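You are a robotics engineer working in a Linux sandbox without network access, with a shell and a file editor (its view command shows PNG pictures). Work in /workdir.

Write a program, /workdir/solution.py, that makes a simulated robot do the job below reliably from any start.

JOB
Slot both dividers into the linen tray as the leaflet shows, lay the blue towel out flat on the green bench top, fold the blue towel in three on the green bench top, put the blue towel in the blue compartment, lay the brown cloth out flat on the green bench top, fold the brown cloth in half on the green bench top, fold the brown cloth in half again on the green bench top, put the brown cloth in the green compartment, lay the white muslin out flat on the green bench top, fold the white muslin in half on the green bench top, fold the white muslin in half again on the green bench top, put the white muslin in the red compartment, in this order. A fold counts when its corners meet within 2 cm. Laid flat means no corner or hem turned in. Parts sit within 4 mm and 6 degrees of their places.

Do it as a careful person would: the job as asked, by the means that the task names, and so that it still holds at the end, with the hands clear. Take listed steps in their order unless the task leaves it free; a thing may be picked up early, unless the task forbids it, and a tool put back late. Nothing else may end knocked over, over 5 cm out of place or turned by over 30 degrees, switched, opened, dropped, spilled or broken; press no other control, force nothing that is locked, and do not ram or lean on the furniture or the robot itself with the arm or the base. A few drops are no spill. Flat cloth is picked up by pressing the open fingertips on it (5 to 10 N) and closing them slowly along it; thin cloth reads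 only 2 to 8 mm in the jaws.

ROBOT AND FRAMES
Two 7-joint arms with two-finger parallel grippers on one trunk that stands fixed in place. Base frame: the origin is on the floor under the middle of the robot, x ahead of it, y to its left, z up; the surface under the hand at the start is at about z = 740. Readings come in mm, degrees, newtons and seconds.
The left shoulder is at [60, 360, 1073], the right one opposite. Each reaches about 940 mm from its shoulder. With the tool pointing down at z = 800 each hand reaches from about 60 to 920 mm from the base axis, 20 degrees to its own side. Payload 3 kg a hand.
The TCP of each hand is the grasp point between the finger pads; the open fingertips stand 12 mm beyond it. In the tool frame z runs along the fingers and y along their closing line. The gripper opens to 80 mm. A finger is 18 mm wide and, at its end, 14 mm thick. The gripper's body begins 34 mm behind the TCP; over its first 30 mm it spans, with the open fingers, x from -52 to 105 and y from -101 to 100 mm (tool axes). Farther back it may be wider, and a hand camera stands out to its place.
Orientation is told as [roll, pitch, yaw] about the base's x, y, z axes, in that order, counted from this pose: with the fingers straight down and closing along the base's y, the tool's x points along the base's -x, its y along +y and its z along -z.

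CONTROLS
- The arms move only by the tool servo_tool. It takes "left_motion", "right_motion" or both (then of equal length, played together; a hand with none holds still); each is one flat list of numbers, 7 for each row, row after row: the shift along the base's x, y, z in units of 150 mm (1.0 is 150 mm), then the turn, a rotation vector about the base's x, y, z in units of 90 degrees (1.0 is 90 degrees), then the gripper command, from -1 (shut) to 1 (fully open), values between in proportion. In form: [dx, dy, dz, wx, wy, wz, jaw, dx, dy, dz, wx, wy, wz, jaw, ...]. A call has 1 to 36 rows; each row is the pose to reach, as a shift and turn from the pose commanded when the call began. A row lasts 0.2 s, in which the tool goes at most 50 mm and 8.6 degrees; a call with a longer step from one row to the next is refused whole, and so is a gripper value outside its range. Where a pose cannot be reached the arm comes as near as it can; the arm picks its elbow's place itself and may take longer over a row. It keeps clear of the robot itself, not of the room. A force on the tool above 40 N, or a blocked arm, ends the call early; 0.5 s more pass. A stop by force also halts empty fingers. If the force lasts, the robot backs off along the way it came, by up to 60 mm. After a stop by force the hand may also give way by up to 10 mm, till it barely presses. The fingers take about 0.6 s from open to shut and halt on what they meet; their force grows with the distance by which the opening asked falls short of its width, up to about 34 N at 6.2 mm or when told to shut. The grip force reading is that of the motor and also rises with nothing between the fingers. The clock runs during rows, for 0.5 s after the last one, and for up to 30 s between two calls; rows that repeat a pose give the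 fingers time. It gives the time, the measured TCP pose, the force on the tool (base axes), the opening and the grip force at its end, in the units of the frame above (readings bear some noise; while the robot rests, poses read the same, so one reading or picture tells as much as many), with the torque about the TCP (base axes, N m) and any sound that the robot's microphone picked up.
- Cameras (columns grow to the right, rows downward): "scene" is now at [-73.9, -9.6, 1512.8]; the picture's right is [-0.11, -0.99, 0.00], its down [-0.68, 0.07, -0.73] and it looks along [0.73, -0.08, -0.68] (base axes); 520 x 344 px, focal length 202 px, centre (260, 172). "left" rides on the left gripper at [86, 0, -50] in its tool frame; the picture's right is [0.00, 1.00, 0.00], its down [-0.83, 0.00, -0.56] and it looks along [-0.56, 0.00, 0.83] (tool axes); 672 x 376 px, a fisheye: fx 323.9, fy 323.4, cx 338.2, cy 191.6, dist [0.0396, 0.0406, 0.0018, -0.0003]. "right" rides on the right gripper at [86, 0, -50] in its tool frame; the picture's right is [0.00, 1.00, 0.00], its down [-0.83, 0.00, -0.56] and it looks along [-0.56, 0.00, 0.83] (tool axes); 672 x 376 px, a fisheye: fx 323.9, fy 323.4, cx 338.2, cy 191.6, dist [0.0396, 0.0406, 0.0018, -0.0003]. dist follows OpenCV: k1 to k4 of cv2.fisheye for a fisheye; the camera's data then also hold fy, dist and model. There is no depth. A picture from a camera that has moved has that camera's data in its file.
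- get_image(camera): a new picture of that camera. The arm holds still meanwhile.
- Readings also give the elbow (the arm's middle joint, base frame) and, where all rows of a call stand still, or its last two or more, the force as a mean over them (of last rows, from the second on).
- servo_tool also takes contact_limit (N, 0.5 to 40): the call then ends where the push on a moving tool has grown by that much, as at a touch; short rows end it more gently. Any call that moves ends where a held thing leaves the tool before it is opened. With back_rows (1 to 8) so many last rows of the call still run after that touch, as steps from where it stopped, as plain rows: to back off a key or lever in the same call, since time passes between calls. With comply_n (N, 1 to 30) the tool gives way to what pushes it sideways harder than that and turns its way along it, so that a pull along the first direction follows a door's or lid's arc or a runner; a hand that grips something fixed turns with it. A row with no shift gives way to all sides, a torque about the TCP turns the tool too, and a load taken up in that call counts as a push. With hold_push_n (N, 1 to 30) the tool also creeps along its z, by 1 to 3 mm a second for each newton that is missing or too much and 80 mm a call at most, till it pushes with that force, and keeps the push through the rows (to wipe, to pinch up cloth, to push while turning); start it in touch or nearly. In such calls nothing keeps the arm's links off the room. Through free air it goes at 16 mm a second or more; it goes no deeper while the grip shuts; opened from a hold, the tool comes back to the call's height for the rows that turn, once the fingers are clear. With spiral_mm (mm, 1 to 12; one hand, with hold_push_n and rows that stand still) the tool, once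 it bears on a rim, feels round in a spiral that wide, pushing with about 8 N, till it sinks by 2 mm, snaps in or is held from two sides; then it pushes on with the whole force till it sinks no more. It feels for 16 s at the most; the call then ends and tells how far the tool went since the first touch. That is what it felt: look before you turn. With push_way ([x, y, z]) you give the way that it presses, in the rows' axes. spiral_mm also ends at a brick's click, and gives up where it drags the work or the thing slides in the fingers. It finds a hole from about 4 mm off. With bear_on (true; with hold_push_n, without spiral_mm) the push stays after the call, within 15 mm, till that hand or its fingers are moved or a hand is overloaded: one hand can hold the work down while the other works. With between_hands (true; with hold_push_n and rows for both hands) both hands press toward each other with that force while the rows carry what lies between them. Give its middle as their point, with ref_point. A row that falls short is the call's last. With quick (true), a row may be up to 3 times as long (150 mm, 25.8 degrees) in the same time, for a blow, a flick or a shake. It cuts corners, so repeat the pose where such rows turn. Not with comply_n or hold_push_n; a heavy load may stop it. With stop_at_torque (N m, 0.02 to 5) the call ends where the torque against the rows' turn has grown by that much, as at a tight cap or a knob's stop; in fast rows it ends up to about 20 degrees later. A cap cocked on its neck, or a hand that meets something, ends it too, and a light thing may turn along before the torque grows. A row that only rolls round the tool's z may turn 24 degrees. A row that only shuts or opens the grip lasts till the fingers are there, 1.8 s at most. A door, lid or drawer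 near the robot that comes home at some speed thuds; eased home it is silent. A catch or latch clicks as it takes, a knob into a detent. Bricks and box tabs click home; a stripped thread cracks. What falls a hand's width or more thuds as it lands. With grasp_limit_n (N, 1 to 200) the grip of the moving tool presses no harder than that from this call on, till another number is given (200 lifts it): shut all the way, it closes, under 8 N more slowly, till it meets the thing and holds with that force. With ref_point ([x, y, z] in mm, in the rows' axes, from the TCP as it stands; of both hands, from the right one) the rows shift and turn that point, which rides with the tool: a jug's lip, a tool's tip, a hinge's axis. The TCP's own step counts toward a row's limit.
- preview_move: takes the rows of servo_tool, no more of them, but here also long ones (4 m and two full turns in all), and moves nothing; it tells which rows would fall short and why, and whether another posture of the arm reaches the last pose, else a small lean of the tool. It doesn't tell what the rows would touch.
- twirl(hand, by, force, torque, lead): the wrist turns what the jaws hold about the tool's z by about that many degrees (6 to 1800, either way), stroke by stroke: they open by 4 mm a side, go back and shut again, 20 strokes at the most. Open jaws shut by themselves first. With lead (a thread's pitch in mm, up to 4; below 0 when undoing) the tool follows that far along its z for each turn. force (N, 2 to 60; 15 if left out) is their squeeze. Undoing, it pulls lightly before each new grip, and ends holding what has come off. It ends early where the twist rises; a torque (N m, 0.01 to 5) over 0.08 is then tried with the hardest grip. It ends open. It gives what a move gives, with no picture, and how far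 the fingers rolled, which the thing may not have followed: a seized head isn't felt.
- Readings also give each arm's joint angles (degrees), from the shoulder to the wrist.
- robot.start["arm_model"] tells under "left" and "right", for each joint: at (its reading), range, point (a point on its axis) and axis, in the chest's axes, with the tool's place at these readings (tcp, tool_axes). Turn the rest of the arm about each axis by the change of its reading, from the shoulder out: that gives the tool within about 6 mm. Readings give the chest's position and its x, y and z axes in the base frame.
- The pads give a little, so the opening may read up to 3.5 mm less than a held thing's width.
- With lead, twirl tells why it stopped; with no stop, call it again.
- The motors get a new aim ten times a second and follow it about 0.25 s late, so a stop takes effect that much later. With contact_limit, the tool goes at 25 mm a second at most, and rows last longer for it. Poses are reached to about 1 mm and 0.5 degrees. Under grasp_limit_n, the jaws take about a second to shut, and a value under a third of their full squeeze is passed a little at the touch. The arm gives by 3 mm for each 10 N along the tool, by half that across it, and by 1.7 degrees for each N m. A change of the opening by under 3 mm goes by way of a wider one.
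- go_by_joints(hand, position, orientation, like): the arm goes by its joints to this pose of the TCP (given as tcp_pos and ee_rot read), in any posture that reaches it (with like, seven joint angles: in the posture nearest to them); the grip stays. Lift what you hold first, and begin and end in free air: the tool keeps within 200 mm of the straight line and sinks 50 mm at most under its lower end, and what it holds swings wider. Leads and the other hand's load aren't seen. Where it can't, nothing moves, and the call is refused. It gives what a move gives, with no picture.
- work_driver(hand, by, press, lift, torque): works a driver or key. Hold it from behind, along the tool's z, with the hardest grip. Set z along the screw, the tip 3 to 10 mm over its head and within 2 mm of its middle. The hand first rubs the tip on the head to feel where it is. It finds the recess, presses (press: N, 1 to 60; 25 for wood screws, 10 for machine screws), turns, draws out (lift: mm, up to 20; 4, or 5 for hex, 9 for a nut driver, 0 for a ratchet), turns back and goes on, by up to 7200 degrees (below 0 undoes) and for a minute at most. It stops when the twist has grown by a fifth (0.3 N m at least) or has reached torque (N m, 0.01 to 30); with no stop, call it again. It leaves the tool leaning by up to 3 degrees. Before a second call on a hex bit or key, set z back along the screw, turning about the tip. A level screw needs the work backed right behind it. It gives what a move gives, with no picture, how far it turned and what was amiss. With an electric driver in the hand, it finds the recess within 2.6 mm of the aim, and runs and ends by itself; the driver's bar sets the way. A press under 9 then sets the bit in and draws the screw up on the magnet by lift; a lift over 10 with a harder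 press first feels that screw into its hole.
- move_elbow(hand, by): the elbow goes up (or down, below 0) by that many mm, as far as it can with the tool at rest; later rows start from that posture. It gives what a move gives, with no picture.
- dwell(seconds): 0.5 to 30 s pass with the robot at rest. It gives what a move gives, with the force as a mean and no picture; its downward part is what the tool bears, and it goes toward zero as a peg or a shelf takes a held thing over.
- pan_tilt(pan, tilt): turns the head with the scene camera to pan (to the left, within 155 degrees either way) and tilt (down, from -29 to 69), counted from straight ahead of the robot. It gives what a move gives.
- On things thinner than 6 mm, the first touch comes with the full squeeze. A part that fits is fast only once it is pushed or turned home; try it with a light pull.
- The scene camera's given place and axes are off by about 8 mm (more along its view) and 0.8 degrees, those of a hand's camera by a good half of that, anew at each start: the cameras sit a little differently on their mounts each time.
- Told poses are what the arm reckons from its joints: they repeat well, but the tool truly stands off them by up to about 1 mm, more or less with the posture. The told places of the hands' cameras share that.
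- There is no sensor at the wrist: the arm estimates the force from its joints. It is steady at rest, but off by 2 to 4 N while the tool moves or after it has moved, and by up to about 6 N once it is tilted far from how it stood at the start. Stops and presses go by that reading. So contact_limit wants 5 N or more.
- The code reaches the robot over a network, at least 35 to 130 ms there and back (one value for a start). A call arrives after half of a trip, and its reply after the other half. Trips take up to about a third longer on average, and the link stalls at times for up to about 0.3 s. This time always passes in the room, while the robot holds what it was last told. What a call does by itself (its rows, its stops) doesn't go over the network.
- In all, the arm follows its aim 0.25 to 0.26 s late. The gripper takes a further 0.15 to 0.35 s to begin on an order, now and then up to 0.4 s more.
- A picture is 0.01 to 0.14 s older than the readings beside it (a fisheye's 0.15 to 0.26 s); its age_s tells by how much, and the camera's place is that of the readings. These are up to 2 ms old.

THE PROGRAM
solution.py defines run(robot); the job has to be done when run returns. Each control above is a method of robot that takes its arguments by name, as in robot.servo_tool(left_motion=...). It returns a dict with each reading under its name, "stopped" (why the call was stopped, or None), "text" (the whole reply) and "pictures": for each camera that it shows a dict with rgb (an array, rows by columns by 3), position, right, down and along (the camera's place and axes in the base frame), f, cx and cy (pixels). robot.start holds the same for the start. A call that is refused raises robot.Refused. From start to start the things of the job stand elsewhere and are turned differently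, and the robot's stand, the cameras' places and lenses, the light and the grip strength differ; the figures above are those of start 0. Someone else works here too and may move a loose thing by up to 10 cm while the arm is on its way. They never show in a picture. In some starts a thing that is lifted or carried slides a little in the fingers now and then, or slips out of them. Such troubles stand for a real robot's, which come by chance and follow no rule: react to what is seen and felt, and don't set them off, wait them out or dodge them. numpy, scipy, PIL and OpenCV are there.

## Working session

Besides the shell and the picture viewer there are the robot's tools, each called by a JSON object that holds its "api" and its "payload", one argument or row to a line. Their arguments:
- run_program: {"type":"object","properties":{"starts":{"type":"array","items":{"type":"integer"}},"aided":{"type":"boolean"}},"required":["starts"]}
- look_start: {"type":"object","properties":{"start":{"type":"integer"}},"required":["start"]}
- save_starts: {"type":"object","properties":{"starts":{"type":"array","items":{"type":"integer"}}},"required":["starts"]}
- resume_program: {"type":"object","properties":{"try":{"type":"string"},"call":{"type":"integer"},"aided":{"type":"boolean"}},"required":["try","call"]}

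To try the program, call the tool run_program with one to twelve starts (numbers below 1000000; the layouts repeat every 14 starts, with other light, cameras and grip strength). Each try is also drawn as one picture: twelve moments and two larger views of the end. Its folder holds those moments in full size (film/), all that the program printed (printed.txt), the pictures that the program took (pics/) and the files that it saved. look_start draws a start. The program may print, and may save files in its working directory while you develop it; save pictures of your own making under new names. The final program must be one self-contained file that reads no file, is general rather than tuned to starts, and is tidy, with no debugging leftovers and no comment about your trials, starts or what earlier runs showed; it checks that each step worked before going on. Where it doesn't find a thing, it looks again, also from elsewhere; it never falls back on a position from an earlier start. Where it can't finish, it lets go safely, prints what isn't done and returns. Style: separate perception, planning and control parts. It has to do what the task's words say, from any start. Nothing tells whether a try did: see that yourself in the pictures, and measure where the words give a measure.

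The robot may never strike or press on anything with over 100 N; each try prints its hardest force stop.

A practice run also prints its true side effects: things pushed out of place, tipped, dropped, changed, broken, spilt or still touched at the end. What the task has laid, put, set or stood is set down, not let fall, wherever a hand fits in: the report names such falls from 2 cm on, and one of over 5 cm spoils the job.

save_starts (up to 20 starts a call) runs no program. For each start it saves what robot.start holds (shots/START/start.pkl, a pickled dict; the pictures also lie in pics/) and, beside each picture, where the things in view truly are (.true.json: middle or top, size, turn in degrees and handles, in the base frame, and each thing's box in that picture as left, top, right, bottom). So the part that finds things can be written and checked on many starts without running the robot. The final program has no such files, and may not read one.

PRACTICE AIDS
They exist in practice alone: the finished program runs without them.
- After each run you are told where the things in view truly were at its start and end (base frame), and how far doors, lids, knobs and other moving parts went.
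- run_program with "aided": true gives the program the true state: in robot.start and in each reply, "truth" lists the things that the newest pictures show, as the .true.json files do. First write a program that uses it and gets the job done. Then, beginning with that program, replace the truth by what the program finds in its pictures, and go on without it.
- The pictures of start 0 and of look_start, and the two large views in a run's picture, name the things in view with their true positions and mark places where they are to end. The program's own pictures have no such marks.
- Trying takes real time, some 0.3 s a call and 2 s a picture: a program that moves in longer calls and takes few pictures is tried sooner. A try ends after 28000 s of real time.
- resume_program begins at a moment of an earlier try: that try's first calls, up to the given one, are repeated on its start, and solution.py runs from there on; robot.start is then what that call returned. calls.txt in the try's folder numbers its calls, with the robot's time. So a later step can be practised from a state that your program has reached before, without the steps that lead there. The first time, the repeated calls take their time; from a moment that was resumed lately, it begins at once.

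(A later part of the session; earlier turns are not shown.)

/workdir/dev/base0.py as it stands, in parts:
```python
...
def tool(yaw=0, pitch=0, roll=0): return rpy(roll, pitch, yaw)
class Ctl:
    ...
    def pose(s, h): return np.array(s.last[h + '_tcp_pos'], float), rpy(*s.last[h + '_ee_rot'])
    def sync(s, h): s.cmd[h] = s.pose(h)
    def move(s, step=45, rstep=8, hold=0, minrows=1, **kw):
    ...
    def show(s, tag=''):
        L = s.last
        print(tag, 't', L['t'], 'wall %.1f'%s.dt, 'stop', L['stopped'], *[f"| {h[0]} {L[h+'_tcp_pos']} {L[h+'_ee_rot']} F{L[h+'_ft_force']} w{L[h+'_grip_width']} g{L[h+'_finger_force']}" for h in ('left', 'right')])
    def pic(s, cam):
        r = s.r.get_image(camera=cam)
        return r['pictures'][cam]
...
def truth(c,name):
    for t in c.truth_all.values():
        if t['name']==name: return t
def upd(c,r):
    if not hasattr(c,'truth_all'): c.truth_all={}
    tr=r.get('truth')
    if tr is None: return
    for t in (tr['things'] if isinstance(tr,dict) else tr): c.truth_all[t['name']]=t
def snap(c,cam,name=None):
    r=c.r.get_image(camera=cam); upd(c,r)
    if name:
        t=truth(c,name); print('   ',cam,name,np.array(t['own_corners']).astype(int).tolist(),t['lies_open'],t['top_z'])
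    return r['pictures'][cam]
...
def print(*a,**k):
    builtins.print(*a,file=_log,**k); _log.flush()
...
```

{"api": "run_program", "payload": {
  "starts": [2,7]
}}

```text
start 2: the program ran to its end; ended at 124 s after 99 calls; force stops 6, the hardest at 40 N; side effects: none; picture: runs/006_start2/film.png
truly, at the start (base frame, mm): long divider middle [787.0, -335.0, 761.0], turned -88.0 degrees; short divider middle [913.0, -191.0, 761.0], turned -23.0 degrees; blue towel middle [672.0, -175.0, 756.0], its own corners [[741.0, -86.0, 741.0], [646.0, -120.0, 741.0], [622.0, -197.0, 794.0], [769.0, -284.0, 741.0]], 28% lying open; green bench top top [913.0, -195.0, 740.0], turned -90.0 degrees; blue compartment top [756.0, -666.0, 746.0], turned -90.0 degrees; brown cloth middle [796.0, 91.0, 755.0], its own corners [[876.0, 143.0, 741.0], [755.0, 180.0, 768.0], [690.0, 69.0, 741.0], [893.0, -3.0, 742.0]], 38% lying open; green compartment top [847.0, -483.0, 746.0], turned -90.0 degrees; white muslin middle [714.0, 287.0, 755.0], its own corners [[792.0, 309.0, 741.0], [724.0, 347.0, 749.0], [572.0, 301.0, 741.0], [772.0, 172.0, 741.0]], 40% lying open; red compartment top [664.0, -483.0, 746.0], turned -90.0 degrees
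truly, at the end (base frame, mm): long divider middle [787.0, -335.0, 761.0], turned -88.0 degrees; short divider middle [913.0, -191.0, 761.0], turned -23.0 degrees; blue towel middle [672.0, -175.0, 756.0], its own corners [[741.0, -86.0, 741.0], [646.0, -120.0, 741.0], [622.0, -197.0, 794.0], [769.0, -284.0, 741.0]], 28% lying open; green bench top top [913.0, -195.0, 740.0], turned -90.0 degrees; blue compartment top [756.0, -666.0, 746.0], turned -90.0 degrees; brown cloth middle [796.0, 91.0, 755.0], its own corners [[876.0, 143.0, 741.0], [755.0, 180.0, 768.0], [690.0, 69.0, 741.0], [893.0, -3.0, 742.0]], 38% lying open; green compartment top [847.0, -483.0, 746.0], turned -90.0 degrees; white muslin middle [714.0, 287.0, 755.0], its own corners [[792.0, 309.0, 741.0], [724.0, 347.0, 749.0], [572.0, 301.0, 741.0], [772.0, 172.0, 741.0]], 40% lying open; red compartment top [664.0, -483.0, 746.0], turned -90.0 degrees; gift box left lid wing middle [634.0, -54.0, 581.0], turned to 0.0 degrees (shut 90.0, open 0.0); gift box left back ear middle [624.0, -155.0, 581.0], turned to 0.0 degrees (shut 90.0, open 0.0); gift box left side middle [623.0, -257.0, 581.0], turned to 0.0 degrees (shut 90.0, open 0.0)
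truly, parts that move: gift box left lid wing turns from 90 (shut) to 0 (open) degrees: 0 at the start, 0 to 0 on the way, 0 at the end; gift box left back ear turns from 90 (shut) to 0 (open) degrees: 0 at the start, 0 to 0 on the way, 0 at the end; gift box left side turns from 90 (shut) to 0 (open) degrees: 0 at the start, 0 to 0 on the way, 0 at the end

start 7: the program ran to its end; ended at 134 s after 104 calls; force stops 7, the hardest at 40 N; side effects: none; picture: runs/006_start7/film.png
truly, at the start (base frame, mm): long divider middle [721.0, -338.0, 761.0], turned -92.0 degrees; short divider middle [899.0, -173.0, 761.0], turned 18.0 degrees; blue towel middle [694.0, -177.0, 758.0], its own corners [[747.0, -75.0, 741.0], [673.0, -130.0, 741.0], [632.0, -197.0, 789.0], [798.0, -273.0, 741.0]], 28% lying open; green bench top top [913.0, -195.0, 740.0], turned -90.0 degrees; blue compartment top [756.0, -666.0, 746.0], turned -90.0 degrees; brown cloth middle [807.0, 51.0, 755.0], its own corners [[875.0, 88.0, 741.0], [774.0, 151.0, 767.0], [690.0, 49.0, 741.0], [888.0, -59.0, 742.0]], 38% lying open; green compartment top [847.0, -483.0, 746.0], turned -90.0 degrees; white muslin middle [721.0, 315.0, 758.0], its own corners [[797.0, 335.0, 741.0], [732.0, 373.0, 747.0], [614.0, 317.0, 741.0], [781.0, 210.0, 741.0]], 31% lying open; red compartment top [664.0, -483.0, 746.0], turned -90.0 degrees
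truly, at the end (base frame, mm): long divider middle [721.0, -338.0, 761.0], turned -92.0 degrees; short divider middle [899.0, -173.0, 761.0], turned 18.0 degrees; blue towel middle [694.0, -177.0, 758.0], its own corners [[747.0, -75.0, 741.0], [673.0, -130.0, 741.0], [632.0, -197.0, 789.0], [798.0, -273.0, 741.0]], 28% lying open; green bench top top [913.0, -195.0, 740.0], turned -90.0 degrees; blue compartment top [756.0, -666.0, 746.0], turned -90.0 degrees; brown cloth middle [807.0, 51.0, 755.0], its own corners [[875.0, 88.0, 741.0], [774.0, 151.0, 767.0], [690.0, 49.0, 741.0], [888.0, -59.0, 742.0]], 38% lying open; green compartment top [847.0, -483.0, 746.0], turned -90.0 degrees; white muslin middle [721.0, 315.0, 758.0], its own corners [[797.0, 335.0, 741.0], [732.0, 373.0, 747.0], [614.0, 317.0, 741.0], [781.0, 210.0, 741.0]], 31% lying open; red compartment top [664.0, -483.0, 746.0], turned -90.0 degrees; gift box left lid wing middle [634.0, -54.0, 581.0], turned to 0.0 degrees (shut 90.0, open 0.0); gift box left back ear middle [624.0, -155.0, 581.0], turned to 0.0 degrees (shut 90.0, open 0.0); gift box left side middle [623.0, -257.0, 581.0], turned to 0.0 degrees (shut 90.0, open 0.0)
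truly, parts that move: gift box left lid wing turns from 90 (shut) to 0 (open) degrees: 0 at the start, 0 to 0 on the way, 0 at the end; gift box left back ear turns from 90 (shut) to 0 (open) degrees: 0 at the start, 0 to 0 on the way, 0 at the end; gift box left side turns from 90 (shut) to 0 (open) degrees: 0 at the start, 0 to 0 on the way, 0 at the end
```

```bash
cd /workdir; for d in runs/006_*; do echo $d; cat $d/log.txt | grep -E "^(air|table|wall)"; done
```

```text
runs/006_start2
wall 1798028189.7272866
air 80 1.3s/w80.0/g0 > 1.3s/w0.0/g31 | 1.6s/w79.8/g0 > 1.8s/w0.0/g30 | 1.3s/w80.0/g0 > 1.6s/w0.0/g32 | 1.3s/w80.0/g0 > 1.6s/w0.0/g32
air 50 1.2s/w50.0/g0 > 1.3s/w0.0/g32 | 1.4s/w50.2/g0 > 1.4s/w0.0/g32 | 1.3s/w49.8/g0 > 1.6s/w0.0/g30 | 1.4s/w49.5/g0 > 1.7s/w0.0/g21
air 40 1.2s/w40.0/g0 > 1.1s/w0.0/g32 | 1.2s/w40.0/g0 > 1.2s/w0.0/g32 | 1.3s/w40.0/g0 > 1.2s/w0.0/g31 | 1.4s/w40.0/g0 > 1.3s/w0.0/g32
air 30 1.4s/w30.0/g0 > 1.4s/w0.0/g32 | 1.1s/w30.0/g0 > 1.2s/w0.0/g32 | 1.3s/w30.0/g0 > 1.2s/w0.0/g32 | 1.2s/w30.0/g0 > 1.1s/w0.0/g32
air 20 1.2s/w20.0/g0 > 1.1s/w0.0/g32 | 1.2s/w20.0/g0 > 1.2s/w0.0/g31 | 1.1s/w20.0/g0 > 1.0s/w0.0/g32 | 1.2s/w20.0/g0 > 1.3s/w0.0/g32
air 10 1.2s/w10.0/g0 > 1.1s/w0.0/g32 | 1.2s/w10.0/g0 > 0.9s/w0.0/g32 | 1.5s/w10.0/g0 > 1.2s/w0.0/g32 | 1.2s/w10.0/g0 > 0.9s/w0.0/g32
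table 80 1.6s/w80.0/g0 > 1.4s/w0.0/g32 | 1.3s/w79.8/g0 > 1.4s/w0.0/g32 | 1.0s/w14.8/g0 > 0.8s/w0.0/g30 | 1.4s/w80.0/g0 > 1.3s/w0.0/g32
table 50 1.4s/w50.5/g0 > 1.4s/w0.0/g32 | 1.3s/w49.8/g0 > 1.6s/w0.0/g29 | 1.1s/w32.0/g0 > 1.0s/w0.0/g30 | 1.2s/w50.0/g0 > 1.3s/w0.0/g32
table 40 1.0s/w17.0/g0 > 1.5s/w0.0/g32 | 1.2s/w40.0/g0 > 1.3s/w0.0/g32 | 1.8s/w40.0/g0 > 1.2s/w0.0/g32 | 1.4s/w40.0/g0 > 1.1s/w0.0/g32
table 30 1.0s/w15.5/g0 > 0.7s/w0.0/g32 | 1.0s/w30.0/g0 > 1.2s/w0.0/g32 | 1.8s/w30.0/g0 > 1.1s/w0.0/g32 | 1.4s/w30.0/g0 > 1.1s/w0.0/g32
table 20 1.6s/w20.0/g0 > 1.2s/w0.0/g32 | 1.1s/w20.0/g0 > 1.2s/w0.0/g32 | 1.0s/w8.0/g0 > 0.8s/w0.0/g31 | 1.1s/w20.0/g0 > 1.2s/w0.0/g32
table 10 1.0s/w10.0/g0 > 1.0s/w0.0/g32 | 1.6s/w10.0/g0 > 0.9s/w0.0/g31 | 1.2s/w10.0/g0 > 1.2s/w0.0/g32 | 1.1s/w10.0/g0 > 1.0s/w0.0/g32
wall 1798028310.9149325
runs/006_start7
wall 1798028189.727172
air 80 1.3s/w79.9/g0 > 1.8s/w0.0/g19 | 1.4s/w79.9/g0 > 1.6s/w0.0/g22 | 1.4s/w79.9/g0 > 1.5s/w0.0/g19 | 1.4s/w79.9/g0 > 1.4s/w0.0/g21
air 50 1.2s/w49.6/g0 > 1.6s/w0.0/g19 | 1.4s/w50.3/g0 > 1.4s/w0.0/g19 | 1.4s/w50.0/g0 > 1.5s/w0.0/g21 | 1.4s/w49.6/g0 > 1.4s/w0.0/g21
air 40 1.2s/w40.1/g0 > 1.2s/w0.0/g21 | 1.2s/w40.1/g0 > 1.4s/w0.0/g21 | 1.3s/w40.1/g0 > 1.2s/w0.0/g22 | 1.2s/w40.1/g0 > 1.4s/w0.0/g21
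air 30 1.3s/w29.9/g0 > 1.2s/w0.0/g21 | 1.2s/w29.9/g0 > 1.2s/w0.0/g22 | 1.4s/w29.9/g0 > 1.6s/w0.0/g21 | 1.3s/w29.9/g0 > 1.2s/w0.0/g22
air 20 1.2s/w20.1/g0 > 1.2s/w0.0/g21 | 1.2s/w20.1/g0 > 1.2s/w0.0/g22 | 1.3s/w20.1/g0 > 1.2s/w0.0/g21 | 1.2s/w20.1/g0 > 1.2s/w0.0/g21
air 10 1.2s/w9.9/g0 > 1.3s/w0.0/g21 | 1.2s/w9.9/g0 > 1.2s/w0.0/g21 | 1.6s/w9.9/g0 > 1.2s/w0.0/g21 | 1.2s/w9.9/g0 > 1.3s/w0.0/g21
table 80 1.6s/w79.6/g0 > 1.6s/w0.0/g21 | 1.5s/w79.6/g0 > 1.7s/w0.0/g18 | 1.1s/w46.6/g0 > 1.1s/w0.0/g19 | 1.4s/w79.9/g0 > 1.4s/w0.0/g20
table 50 1.2s/w50.7/g0 > 1.1s/w26.9/g0 retry 1.4s/w0.0/g21 0.8s/w0.0/g21 | 1.3s/w50.0/g0 > 1.4s/w0.0/g22 | 0.9s/w8.5/g0 > 0.8s/w0.0/g21 | 1.3s/w50.3/g0 > 1.4s/w0.0/g19
table 40 1.6s/w40.1/g0 > 1.4s/w0.0/g21 | 1.3s/w40.1/g0 > 1.2s/w0.0/g21 | 1.1s/w39.8/g0 > 1.1s/w6.1/g0 retry 1.5s/w0.0/g21 | 1.2s/w40.1/g0 > 1.6s/w0.0/g21
table 30 1.1s/w29.9/g0 > 1.2s/w0.0/g21 | 1.2s/w29.9/g0 > 1.4s/w0.0/g21 | 1.8s/w29.9/g0 > 1.3s/w0.0/g22 | 1.2s/w29.9/g0 > 1.2s/w0.0/g21
table 20 1.2s/w20.1/g0 > 1.2s/w0.0/g21 | 1.3s/w19.7/g0 > 0.9s/w6.1/g0 retry 1.0s/w0.0/g20 0.9s/w0.0/g21 | 1.2s/w20.1/g0 > 1.0s/w0.0/g21 | 1.2s/w20.1/g0 > 1.0s/w0.0/g21
table 10 1.3s/w9.9/g0 > 1.0s/w0.0/g21 | 1.5s/w9.9/g0 > 1.2s/w0.0/g21 | 1.7s/w9.9/g0 > 1.0s/w0.0/g21 | 1.2s/w9.9/g0 > 1.2s/w0.0/g21
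wall 1798028328.0753865
```

```bash
cd /workdir && cat dev/base0.py > solution.py; cat >> solution.py <<'EOF'
def run(robot):
    c = Ctl(robot); h='left'; upd(c,robot.start)
    rng=np.random.default_rng(int(robot.start['left_tcp_pos'][0]*10))
    def rows(ws,dz=0,**kw):
        t0=c.last['t']
        c.last=robot.servo_tool(left_motion=sum([[0,0,dz/150,0,0,0,w/40-1] for w in ws],[]),**kw); c.jaw[h]=ws[-1]/40-1
        return f"{c.last['t']-t0:.1f}s/w{c.last['left_grip_width']}/g{c.last['left_finger_force']:.0f}/F{c.last['left_ft_force'][2]:.0f}"+(c.last['stopped'] or '')[:50]
    name='brown cloth'
    for trial in range(8):
        snap(c,'scene')
        t=truth(c,name); K=np.array(t['own_corners']); ce=np.array(t['centre']); k=2
        d=ce[:2]-K[k,:2]; d/=np.linalg.norm(d)
        perp=trial%2
        op=rng.choice([30,45,60]); off=rng.choice([5,12,20])+(10 if perp else op/2-15); hp=rng.integers(2); push=rng.choice([5,8]); nr=rng.choice([1,1,6])
        yaw=(np.degrees(np.arctan2(d[1],d[0]))-(0 if perp else 90)+45)%180-45
        xy=K[k,:2]+d*off
        c.move(left=([*xy,775] if trial else [*xy,820],tool(yaw),op)); c.move(left=([*xy,755],tool(yaw),op))
        a=rows([op]*3,hold_push_n=push)
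        kw=dict(hold_push_n=push) if hp else {}
        b=rows([op*(1-(i+1)/nr) for i in range(nr)],**kw)
        if c.last['left_finger_force']<15:
            b+=' again '+rows([0])
            m=rng.integers(3)
            b+=f' retry{m} '+(rows([0],grasp_limit_n=60+trial) if m==0 else rows([5,0]) if m==1 else rows([3,0]))
        c.sync(h); p=c.pose(h)[0]
        c.move(left=(p+[0,0,30],None,0)); snap(c,'scene')
        print(f'perp{perp} op{op} off{off} hp{hp} push{push} nr{nr}:',a,'>',b,'lift w',c.last['left_grip_width'],(np.array(truth(c,name)['own_corners'][k])-c.pose(h)[0]).round(), (c.last['stopped'] or '')[:40])
        c.move(left=([*(K[k,:2]+d*(off+4)),760],None,0)); c.move(left=(None,None,op)); c.move(left=(c.cmd[h][0]+[0,0,25],None,op))
EOF
```

```text
(no output)
```

{"api": "run_program", "payload": {
  "starts": [1,3,5,7],
  "aided": true
}}

```text
start 1: the program ran to its end; ended at 120 s after 86 calls; force stops 3, the hardest at 40 N; side effects: none; picture: runs/007_start1/film.png
truly, at the start (base frame, mm): long divider middle [767.0, -244.0, 761.0], turned -93.0 degrees; short divider middle [872.0, -72.0, 761.0], turned -10.0 degrees; blue towel middle [721.0, -78.0, 759.0], its own corners [[780.0, 25.0, 743.0], [694.0, -36.0, 741.0], [650.0, -92.0, 775.0], [830.0, -178.0, 741.0]], 29% lying open; blue compartment top [756.0, -566.0, 746.0], turned -90.0 degrees; brown cloth middle [740.0, 169.0, 757.0], its own corners [[821.0, 200.0, 741.0], [735.0, 267.0, 767.0], [635.0, 155.0, 741.0], [835.0, 87.0, 742.0]], 38% lying open; green compartment top [847.0, -383.0, 746.0], turned -90.0 degrees; white muslin middle [725.0, 428.0, 755.0], its own corners [[781.0, 446.0, 741.0], [722.0, 487.0, 752.0], [581.0, 422.0,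 741.0], [795.0, 344.0, 741.0]], 37% lying open; red compartment top [664.0, -383.0, 746.0], turned -90.0 degrees; linen tray middle [756.0, -475.0, 760.0], turned -90.0 degrees; gift box left front ear middle [623.0, -259.0, 581.0], turned to -0.0 degrees (shut 90.0, open 0.0); gift box left lid wing middle [634.0, 46.0, 581.0], turned to 0.0 degrees (shut 90.0, open 0.0); gift box left side middle [623.0, -157.0, 581.0], turned to 0.0 degrees (shut 90.0, open 0.0)
truly, at the end (base frame, mm): long divider middle [767.0, -244.0, 761.0], turned -93.0 degrees; short divider middle [872.0, -72.0, 761.0], turned -10.0 degrees; blue towel middle [721.0, -78.0, 759.0], its own corners [[780.0, 25.0, 743.0], [694.0, -36.0, 741.0], [650.0, -92.0, 775.0], [830.0, -178.0, 741.0]], 29% lying open; blue compartment top [756.0, -566.0, 746.0], turned -90.0 degrees; brown cloth middle [742.0, 183.0, 754.0], its own corners [[844.0, 245.0, 741.0], [751.0, 272.0, 767.0], [652.0, 207.0, 741.0], [811.0, 62.0, 742.0]], 38% lying open; green compartment top [847.0, -383.0, 746.0], turned -90.0 degrees; white muslin middle [725.0, 428.0, 755.0], its own corners [[781.0, 446.0, 741.0], [722.0, 487.0, 752.0], [581.0, 422.0, 741.0], [795.0, 344.0, 741.0]], 37% lying open; red compartment top [664.0, -383.0, 746.0], turned -90.0 degrees; gift box left lid wing middle [634.0, 46.0, 581.0], turned to 0.0 degrees (shut 90.0, open 0.0); gift box left back ear middle [624.0, -55.0, 581.0], turned to 0.0 degrees (shut 90.0, open 0.0); linen tray middle [756.0, -475.0, 760.0], turned -90.0 degrees; gift box left side middle [623.0, -157.0, 581.0], turned to 0.0 degrees (shut 90.0, open 0.0); gift box left front ear middle [623.0, -259.0, 581.0], turned to -0.0 degrees (shut 90.0, open 0.0)
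truly, parts that move: gift box left front ear turns from 90 (shut) to 0 (open) degrees: -0 at the start, -0 to -0 on the way, -0 at the end; gift box left lid wing turns from 90 (shut) to 0 (open) degrees: 0 at the start, 0 to 0 on the way, 0 at the end; gift box left side turns from 90 (shut) to 0 (open) degrees: 0 at the start, 0 to 0 on the way, 0 at the end; gift box left back ear turns from 90 (shut) to 0 (open) degrees: 0 at the start, 0 to 0 on the way, 0 at the end

start 3: the program ran to its end; ended at 115 s after 84 calls; force stops 3, the hardest at 40 N; side effects: none; picture: runs/007_start3/film.png
truly, at the start (base frame, mm): long divider middle [763.0, -334.0, 761.0], turned -87.0 degrees; short divider middle [890.0, -216.0, 761.0], turned 27.0 degrees; blue towel middle [686.0, -165.0, 759.0], its own corners [[763.0, -83.0, 742.0], [663.0, -123.0, 741.0], [628.0, -143.0, 768.0], [775.0, -251.0, 741.0]], 24% lying open; green bench top top [913.0, -195.0, 740.0], turned -90.0 degrees; blue compartment top [756.0, -666.0, 746.0], turned -90.0 degrees; brown cloth middle [796.0, 91.0, 755.0], its own corners [[876.0, 143.0, 741.0], [755.0, 180.0, 768.0], [690.0, 69.0, 741.0], [893.0, -3.0, 742.0]], 38% lying open; green compartment top [847.0, -483.0, 746.0], turned -90.0 degrees; white muslin middle [714.0, 287.0, 755.0], its own corners [[792.0, 309.0, 741.0], [724.0, 347.0, 749.0], [572.0, 301.0, 741.0], [772.0, 172.0, 741.0]], 40% lying open; red compartment top [664.0, -483.0, 746.0], turned -90.0 degrees; linen tray middle [756.0, -575.0, 760.0], turned -90.0 degrees
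truly, at the end (base frame, mm): long divider middle [763.0, -334.0, 761.0], turned -87.0 degrees; short divider middle [890.0, -216.0, 761.0], turned 27.0 degrees; blue towel middle [686.0, -165.0, 759.0], its own corners [[763.0, -83.0, 742.0], [663.0, -123.0, 741.0], [628.0, -143.0, 768.0], [775.0, -251.0, 741.0]], 24% lying open; green bench top top [913.0, -195.0, 740.0], turned -90.0 degrees; blue compartment top [756.0, -666.0, 746.0], turned -90.0 degrees; brown cloth middle [781.0, 97.0, 754.0], its own corners [[876.0, 149.0, 741.0], [759.0, 186.0, 769.0], [665.0, 90.0, 741.0], [865.0, -22.0, 742.0]], 41% lying open; green compartment top [847.0, -483.0, 746.0], turned -90.0 degrees; white muslin middle [714.0, 287.0, 755.0], its own corners [[792.0, 309.0, 741.0], [724.0, 347.0, 749.0], [572.0, 301.0, 741.0], [773.0, 173.0, 741.0]], 40% lying open; red compartment top [664.0, -483.0, 746.0], turned -90.0 degrees; gift box left lid wing middle [634.0, -54.0, 581.0], turned to 0.0 degrees (shut 90.0, open 0.0); gift box left back ear middle [624.0, -155.0, 581.0], turned to 0.0 degrees (shut 90.0, open 0.0); gift box left side middle [623.0, -257.0, 581.0], turned to 0.0 degrees (shut 90.0, open 0.0); linen tray middle [756.0, -575.0, 760.0], turned -90.0 degrees
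truly, parts that move: gift box left lid wing turns from 90 (shut) to 0 (open) degrees: 0 at the start, 0 to 0 on the way, 0 at the end; gift box left back ear turns from 90 (shut) to 0 (open) degrees: 0 at the start, 0 to 0 on the way, 0 at the end; gift box left side turns from 90 (shut) to 0 (open) degrees: 0 at the start, 0 to 0 on the way, 0 at the end

start 5: the program ran to its end; ended at 104 s after 82 calls; force stops 3, the hardest at 40 N; side effects: none; picture: runs/007_start5/film.png
truly, at the start (base frame, mm): long divider middle [745.0, -336.0, 761.0], turned -88.0 degrees; short divider middle [897.0, -150.0, 761.0], turned -10.0 degrees; blue towel middle [713.0, -184.0, 758.0], its own corners [[783.0, -79.0, 741.0], [674.0, -122.0, 741.0], [659.0, -182.0, 783.0], [770.0, -229.0, 741.0]], 26% lying open; green bench top top [913.0, -195.0, 740.0], turned -90.0 degrees; blue compartment top [756.0, -666.0, 746.0], turned -90.0 degrees; brown cloth middle [768.0, 59.0, 756.0], its own corners [[838.0, 99.0, 741.0], [757.0, 159.0, 766.0], [649.0, 34.0, 741.0], [869.0, -18.0, 742.0]], 36% lying open; green compartment top [847.0, -483.0, 746.0], turned -90.0 degrees; white muslin middle [714.0, 287.0, 755.0], its own corners [[792.0, 309.0, 741.0], [724.0, 347.0, 749.0], [572.0, 301.0, 741.0], [772.0, 172.0, 741.0]], 40% lying open; red compartment top [664.0, -483.0, 746.0], turned -90.0 degrees
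truly, at the end (base frame, mm): long divider middle [745.0, -336.0, 761.0], turned -88.0 degrees; short divider middle [897.0, -150.0, 761.0], turned -10.0 degrees; blue towel middle [713.0, -184.0, 758.0], its own corners [[783.0, -79.0, 741.0], [674.0, -122.0, 741.0], [659.0, -182.0, 783.0], [770.0, -229.0, 741.0]], 26% lying open; green bench top top [913.0, -195.0, 740.0], turned -90.0 degrees; blue compartment top [756.0, -666.0, 746.0], turned -90.0 degrees; brown cloth middle [742.0, 62.0, 753.0], its own corners [[838.0, 103.0, 741.0], [740.0, 144.0, 773.0], [601.0, 56.0, 748.0], [812.0, -69.0, 742.0]], 45% lying open; green compartment top [847.0, -483.0, 746.0], turned -90.0 degrees; white muslin middle [714.0, 287.0, 755.0], its own corners [[792.0, 309.0, 741.0], [724.0, 347.0, 749.0], [572.0, 301.0, 741.0], [772.0, 172.0, 741.0]], 40% lying open; red compartment top [664.0, -483.0, 746.0], turned -90.0 degrees; gift box left lid wing middle [634.0, -54.0, 581.0], turned to 0.0 degrees (shut 90.0, open 0.0); gift box left back ear middle [624.0, -155.0, 581.0], turned to 0.0 degrees (shut 90.0, open 0.0); gift box left side middle [623.0, -257.0, 581.0], turned to 0.0 degrees (shut 90.0, open 0.0)
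truly, parts that move: gift box left lid wing turns from 90 (shut) to 0 (open) degrees: 0 at the start, 0 to 0 on the way, 0 at the end; gift box left back ear turns from 90 (shut) to 0 (open) degrees: 0 at the start, 0 to 0 on the way, 0 at the end; gift box left side turns from 90 (shut) to 0 (open) degrees: 0 at the start, 0 to 0 on the way, 0 at the end; gift box left front ear turns from 90 (shut) to 0 (open) degrees: -0 at the start, -0 to -0 on the way, -0 at the end

start 7: the program ran to its end; ended at 102 s after 82 calls; force stops 4, the hardest at 40 N; side effects: none; picture: runs/007_start7/film.png
truly, at the start (base frame, mm): long divider middle [721.0, -338.0, 761.0], turned -92.0 degrees; short divider middle [899.0, -173.0, 761.0], turned 18.0 degrees; blue towel middle [694.0, -177.0, 758.0], its own corners [[747.0, -75.0, 741.0], [673.0, -130.0, 741.0], [632.0, -197.0, 789.0], [798.0, -273.0, 741.0]], 28% lying open; green bench top top [913.0, -195.0, 740.0], turned -90.0 degrees; blue compartment top [756.0, -666.0, 746.0], turned -90.0 degrees; brown cloth middle [807.0, 51.0, 755.0], its own corners [[875.0, 88.0, 741.0], [774.0, 151.0, 767.0], [690.0, 49.0, 741.0], [888.0, -59.0, 742.0]], 38% lying open; green compartment top [847.0, -483.0, 746.0], turned -90.0 degrees; white muslin middle [721.0, 315.0, 758.0], its own corners [[797.0, 335.0, 741.0], [732.0, 373.0, 747.0], [614.0, 317.0, 741.0], [781.0, 210.0, 741.0]], 31% lying open; red compartment top [664.0, -483.0, 746.0], turned -90.0 degrees
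truly, at the end (base frame, mm): long divider middle [721.0, -338.0, 761.0], turned -92.0 degrees; short divider middle [899.0, -173.0, 761.0], turned 18.0 degrees; blue towel middle [694.0, -177.0, 758.0], its own corners [[747.0, -75.0, 741.0], [673.0, -130.0, 741.0], [632.0, -197.0, 789.0], [798.0, -273.0, 741.0]], 28% lying open; green bench top top [913.0, -195.0, 740.0], turned -90.0 degrees; blue compartment top [756.0, -666.0, 746.0], turned -90.0 degrees; brown cloth middle [784.0, 58.0, 753.0], its own corners [[875.0, 88.0, 741.0], [785.0, 167.0, 768.0], [635.0, 57.0, 756.0], [840.0, -86.0, 742.0]], 48% lying open; green compartment top [847.0, -483.0, 746.0], turned -90.0 degrees; white muslin middle [721.0, 315.0, 758.0], its own corners [[797.0, 335.0, 741.0], [732.0, 373.0, 747.0], [614.0, 317.0, 741.0], [781.0, 210.0, 741.0]], 31% lying open; red compartment top [664.0, -483.0, 746.0], turned -90.0 degrees; gift box left lid wing middle [634.0, -54.0, 581.0], turned to 0.0 degrees (shut 90.0, open 0.0); gift box left back ear middle [624.0, -155.0, 581.0], turned to 0.0 degrees (shut 90.0, open 0.0); gift box left side middle [623.0, -257.0, 581.0], turned to 0.0 degrees (shut 90.0, open 0.0)
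truly, parts that move: gift box left lid wing turns from 90 (shut) to 0 (open) degrees: 0 at the start, 0 to 0 on the way, 0 at the end; gift box left back ear turns from 90 (shut) to 0 (open) degrees: 0 at the start, 0 to 0 on the way, 0 at the end; gift box left side turns from 90 (shut) to 0 (open) degrees: 0 at the start, 0 to 0 on the way, 0 at the end; gift box left front ear turns from 90 (shut) to 0 (open) degrees: -0 at the start, -0 to -0 on the way, -0 at the end
```

```bash
cd /workdir; for d in runs/007_*; do echo $d; cat $d/log.txt ; done
```

```text
runs/007_start1
perp0 op30 off12.0 hp1 push8 nr1: 1.2s/w29.9/g0/F9 > 5.7s/w1.8/g6/F9 again 0.8s/w1.8/g6/F9 retry0 0.8s/w1.8/g6/F9 lift w 1.8 [ -3. -10. -24.] 
perp1 op30 off30 hp1 push8 nr1: 1.4s/w29.9/g0/F9 > 1.4s/w1.8/g45/F8 lift w 1.8 [-19.  -5.   0.] 
perp0 op60 off27.0 hp0 push5 nr1: 1.3s/w59.8/g0/F6 > 2.6s/w2.6/g19/F12 lift w 2.6 [-14.   4. -30.] 
perp1 op45 off22 hp1 push8 nr6: 1.2s/w45.0/g0/F8 > 7.4s/w2.3/g45/F12 lift w 1.8 [-24.   2.  -8.] 
perp0 op30 off5.0 hp0 push5 nr1: 1.2s/w30.2/g0/F6 > 1.2s/w1.6/g45/F5 lift w 1.6 [-0. -3. -9.] 
perp1 op30 off30 hp0 push8 nr6: 1.2s/w30.4/g0/F8 > 2.7s/w2.1/g45/F8 lift w 2.1 [-34.   1. -17.] 
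perp0 op45 off19.5 hp1 push8 nr6: 1.3s/w44.2/g0/F7 > 6.8s/w2.1/g15/F7 again 0.8s/w2.1/g15/F7 retry2 2.1s/w1.8/g45/F1 lift w 1.8 [ 0. -6. 12.] 
perp1 op30 off30 hp1 push5 nr1: 1.2s/w30.4/g0/F6 > 5.6s/w2.6/g6/F5 again 0.8s/w2.6/g6/F5 retry2 1.7s/w2.1/g45/F0 lift w 2.1 [-23.  17. -10.] 
runs/007_start3
perp0 op45 off27.5 hp0 push5 nr1: 1.2s/w44.9/g0/F5 > 5.6s/w2.3/g5/F4 again 0.7s/w2.3/g5/F5 retry0 0.8s/w2.3/g5/F5 lift w 2.3 [ -0.  -6. -27.] 
perp1 op45 off22 hp1 push8 nr1: 1.2s/w45.2/g0/F7 > 1.2s/w1.6/g32/F7 lift w 1.6 [-29.  -9.  -4.] 
perp0 op30 off20.0 hp1 push8 nr6: 1.2s/w30.0/g0/F8 > 3.8s/w0.0/g26/F8 lift w 0.0 [-36.  -8. -35.] 
perp1 op30 off22 hp0 push5 nr6: 1.2s/w30.0/g0/F4 > 3.9s/w1.6/g33/F2 lift w 1.6 [-9. -3. -1.] 
perp0 op30 off12.0 hp1 push8 nr1: 1.2s/w29.6/g0/F9 > 1.2s/w1.6/g33/F8 lift w 1.6 [ -1.   1. -12.] 
perp1 op30 off22 hp1 push5 nr1: 1.2s/w29.2/g0/F5 > 1.2s/w1.6/g33/F6 lift w 1.6 [-25. -15. -15.] 
perp0 op45 off12.5 hp0 push8 nr6: 1.2s/w44.9/g0/F8 > 8.2s/w1.6/g33/F10 lift w 1.6 [ 1. -2. -3.] 
perp1 op60 off15 hp0 push8 nr6: 1.2s/w60.5/g0/F9 > 11.8s/w2.3/g7/F7 again 0.8s/w2.3/g7/F7 retry2 1.8s/w2.0/g33/F-1 lift w 2.0 [-14.  -2. -13.] 
runs/007_start5
perp0 op30 off5.0 hp0 push8 nr6: 1.2s/w29.9/g0/F8 > 3.8s/w0.0/g29/F10 lift w 0.0 [-12.  -7. -36.] 
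perp1 op60 off30 hp0 push5 nr1: 1.3s/w59.8/g0/F5 > 2.4s/w1.8/g37/F6 lift w 1.8 [-27.  -4.  -7.] 
perp0 op60 off27.0 hp1 push5 nr1: 1.2s/w59.6/g0/F4 > 2.7s/w2.3/g37/F5 lift w 2.3 [ -5.  17. -13.] 
perp1 op60 off15 hp1 push8 nr1: 1.3s/w59.6/g0/F7 > 1.9s/w2.1/g37/F10 lift w 2.1 [-13.  -1. -11.] 
perp0 op30 off5.0 hp0 push5 nr6: 1.2s/w29.4/g0/F6 > 3.2s/w0.0/g28/F6 lift w 0.0 [-13.   2. -40.] 
perp1 op30 off30 hp0 push5 nr6: 1.2s/w29.9/g0/F5 > 3.1s/w1.8/g37/F6 lift w 1.8 [-27.   8.  -9.] 
perp0 op60 off27.0 hp1 push8 nr1: 1.4s/w60.3/g0/F8 > 5.6s/w3.5/g8/F8 again 0.8s/w3.5/g9/F8 retry0 0.8s/w3.5/g8/F8 lift w 3.2 [-0.  2.  1.] 
perp1 op60 off22 hp1 push5 nr1: 1.2s/w60.0/g0/F4 > 1.8s/w2.1/g37/F6 lift w 2.1 [-37.   4.   6.] 
runs/007_start7
perp0 op45 off19.5 hp0 push5 nr1: 1.2s/w44.9/g0/F5 > 1.8s/w0.0/g21/F5 lift w 0.0 [-41.  -8. -40.] 
perp1 op30 off15 hp0 push8 nr1: 1.2s/w29.6/g0/F8 > 1.2s/w1.7/g27/F9 lift w 1.7 [ -9.  -6. -19.] 
perp0 op30 off5.0 hp0 push8 nr1: 1.2s/w29.6/g0/F7 > 1.3s/w1.7/g28/F6 lift w 1.7 [ 1.  4. -3.] 
perp1 op45 off22 hp0 push5 nr1: 1.3s/w44.5/g0/F6 > 1.6s/w2.0/g26/F7 lift w 2.0 [-32.   6.   3.] 
perp0 op45 off19.5 hp0 push8 nr1: 1.2s/w44.5/g0/F9 > 2.4s/w1.7/g27/F9 lift w 1.7 [  1. -10.  11.] 
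perp1 op30 off22 hp1 push8 nr1: 1.2s/w30.3/g0/F10 > 5.6s/w2.4/g4/F8 again 0.8s/w2.4/g4/F8 retry1 1.8s/w1.7/g27/F0 lift w 1.7 [-20.   0.  -0.] 
perp0 op45 off12.5 hp1 push5 nr6: 1.2s/w44.9/g0/F5 > 2.2s/w1.7/g26/F6 lift w 1.7 [2. 1. 9.] 
perp1 op45 off15 hp1 push8 nr6: 1.2s/w45.2/g0/F7 > 3.7s/w2.0/g27/F8 lift w 2.0 [-14.  -0.  10.] 
```

```bash
cd /workdir
cat dev/base0.py > solution.py; cat >> solution.py <<'EOF'
def cam_pose(campos,yaw,pitch):
    R=tool(yaw,pitch); return np.array(campos,float)-R@np.array([86,0,-50.]),R
def run(robot):
    c = Ctl(robot); upd(c,robot.start)
    oy=truth(c,'red compartment')['top'][1]+483
    def go(l=None,r=None):
        kw={}
        if l: kw['left']=cam_pose(*l)
        if r: kw['right']=cam_pose(*r)
        c.move(step=90,rstep=16,quick=True,hold=2,**kw); c.show()
        if l: c.pic('left')
        if r: c.pic('right')
    go(([600,200,1200],0,14),([600,-400,1200],0,14))
    go(([640,300+oy,1050],-80,0),([700,-330+oy,1030],-80,0))
    go(([600,-20,1100],-50,0),([640,-575+oy,1080],0,12))
    go(([560,200+oy,1000],0,25),([740,-740+oy,1040],90,5))
    go(([640,120+oy,1050],100,0),([800,-520+oy,1060],150,0))
    go(([640,150,1220],0,16),([640,-150,1220],0,16))
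    go(None,([700,-335+oy,950],0,10))
    go(None,([780,-200+oy,930],0,0))
    c.move(right=([700,-300,900],tool(0)))
    if oy==0 and robot.start['left_tcp_pos'][0]<510:
      for az in (0,15):
        for tilt,roll in ((0,0),(15,0),(25,0),(35,0),(25,1),(35,1)):
            lo,hi=740,920
            for _ in range(6):
                d=(lo+hi)/2
                p=np.array([60+d*np.cos(np.radians(az)),-360+d*np.sin(np.radians(az)),770])
                R=Rot.from_euler('z',az,degrees=True).as_matrix()@tool(0,-tilt)@Rot.from_euler('z',-90*roll,degrees=True).as_matrix()
                row=list((p-c.cmd['right'][0])/150)+list(Rot.from_matrix(R@c.cmd['right'][1].T).as_rotvec()/(np.pi/2))+[1]
                r=robot.preview_move(right_motion=[float(x) for x in row])
                if _==0 and az==0 and tilt in (0,25): print(r)
                if 'short' in r['text'] and 'no row' not in r['text'].lower(): hi=d
                else: lo=d
            print(az,tilt,roll,lo)
EOF
```

```text
(no output)
```

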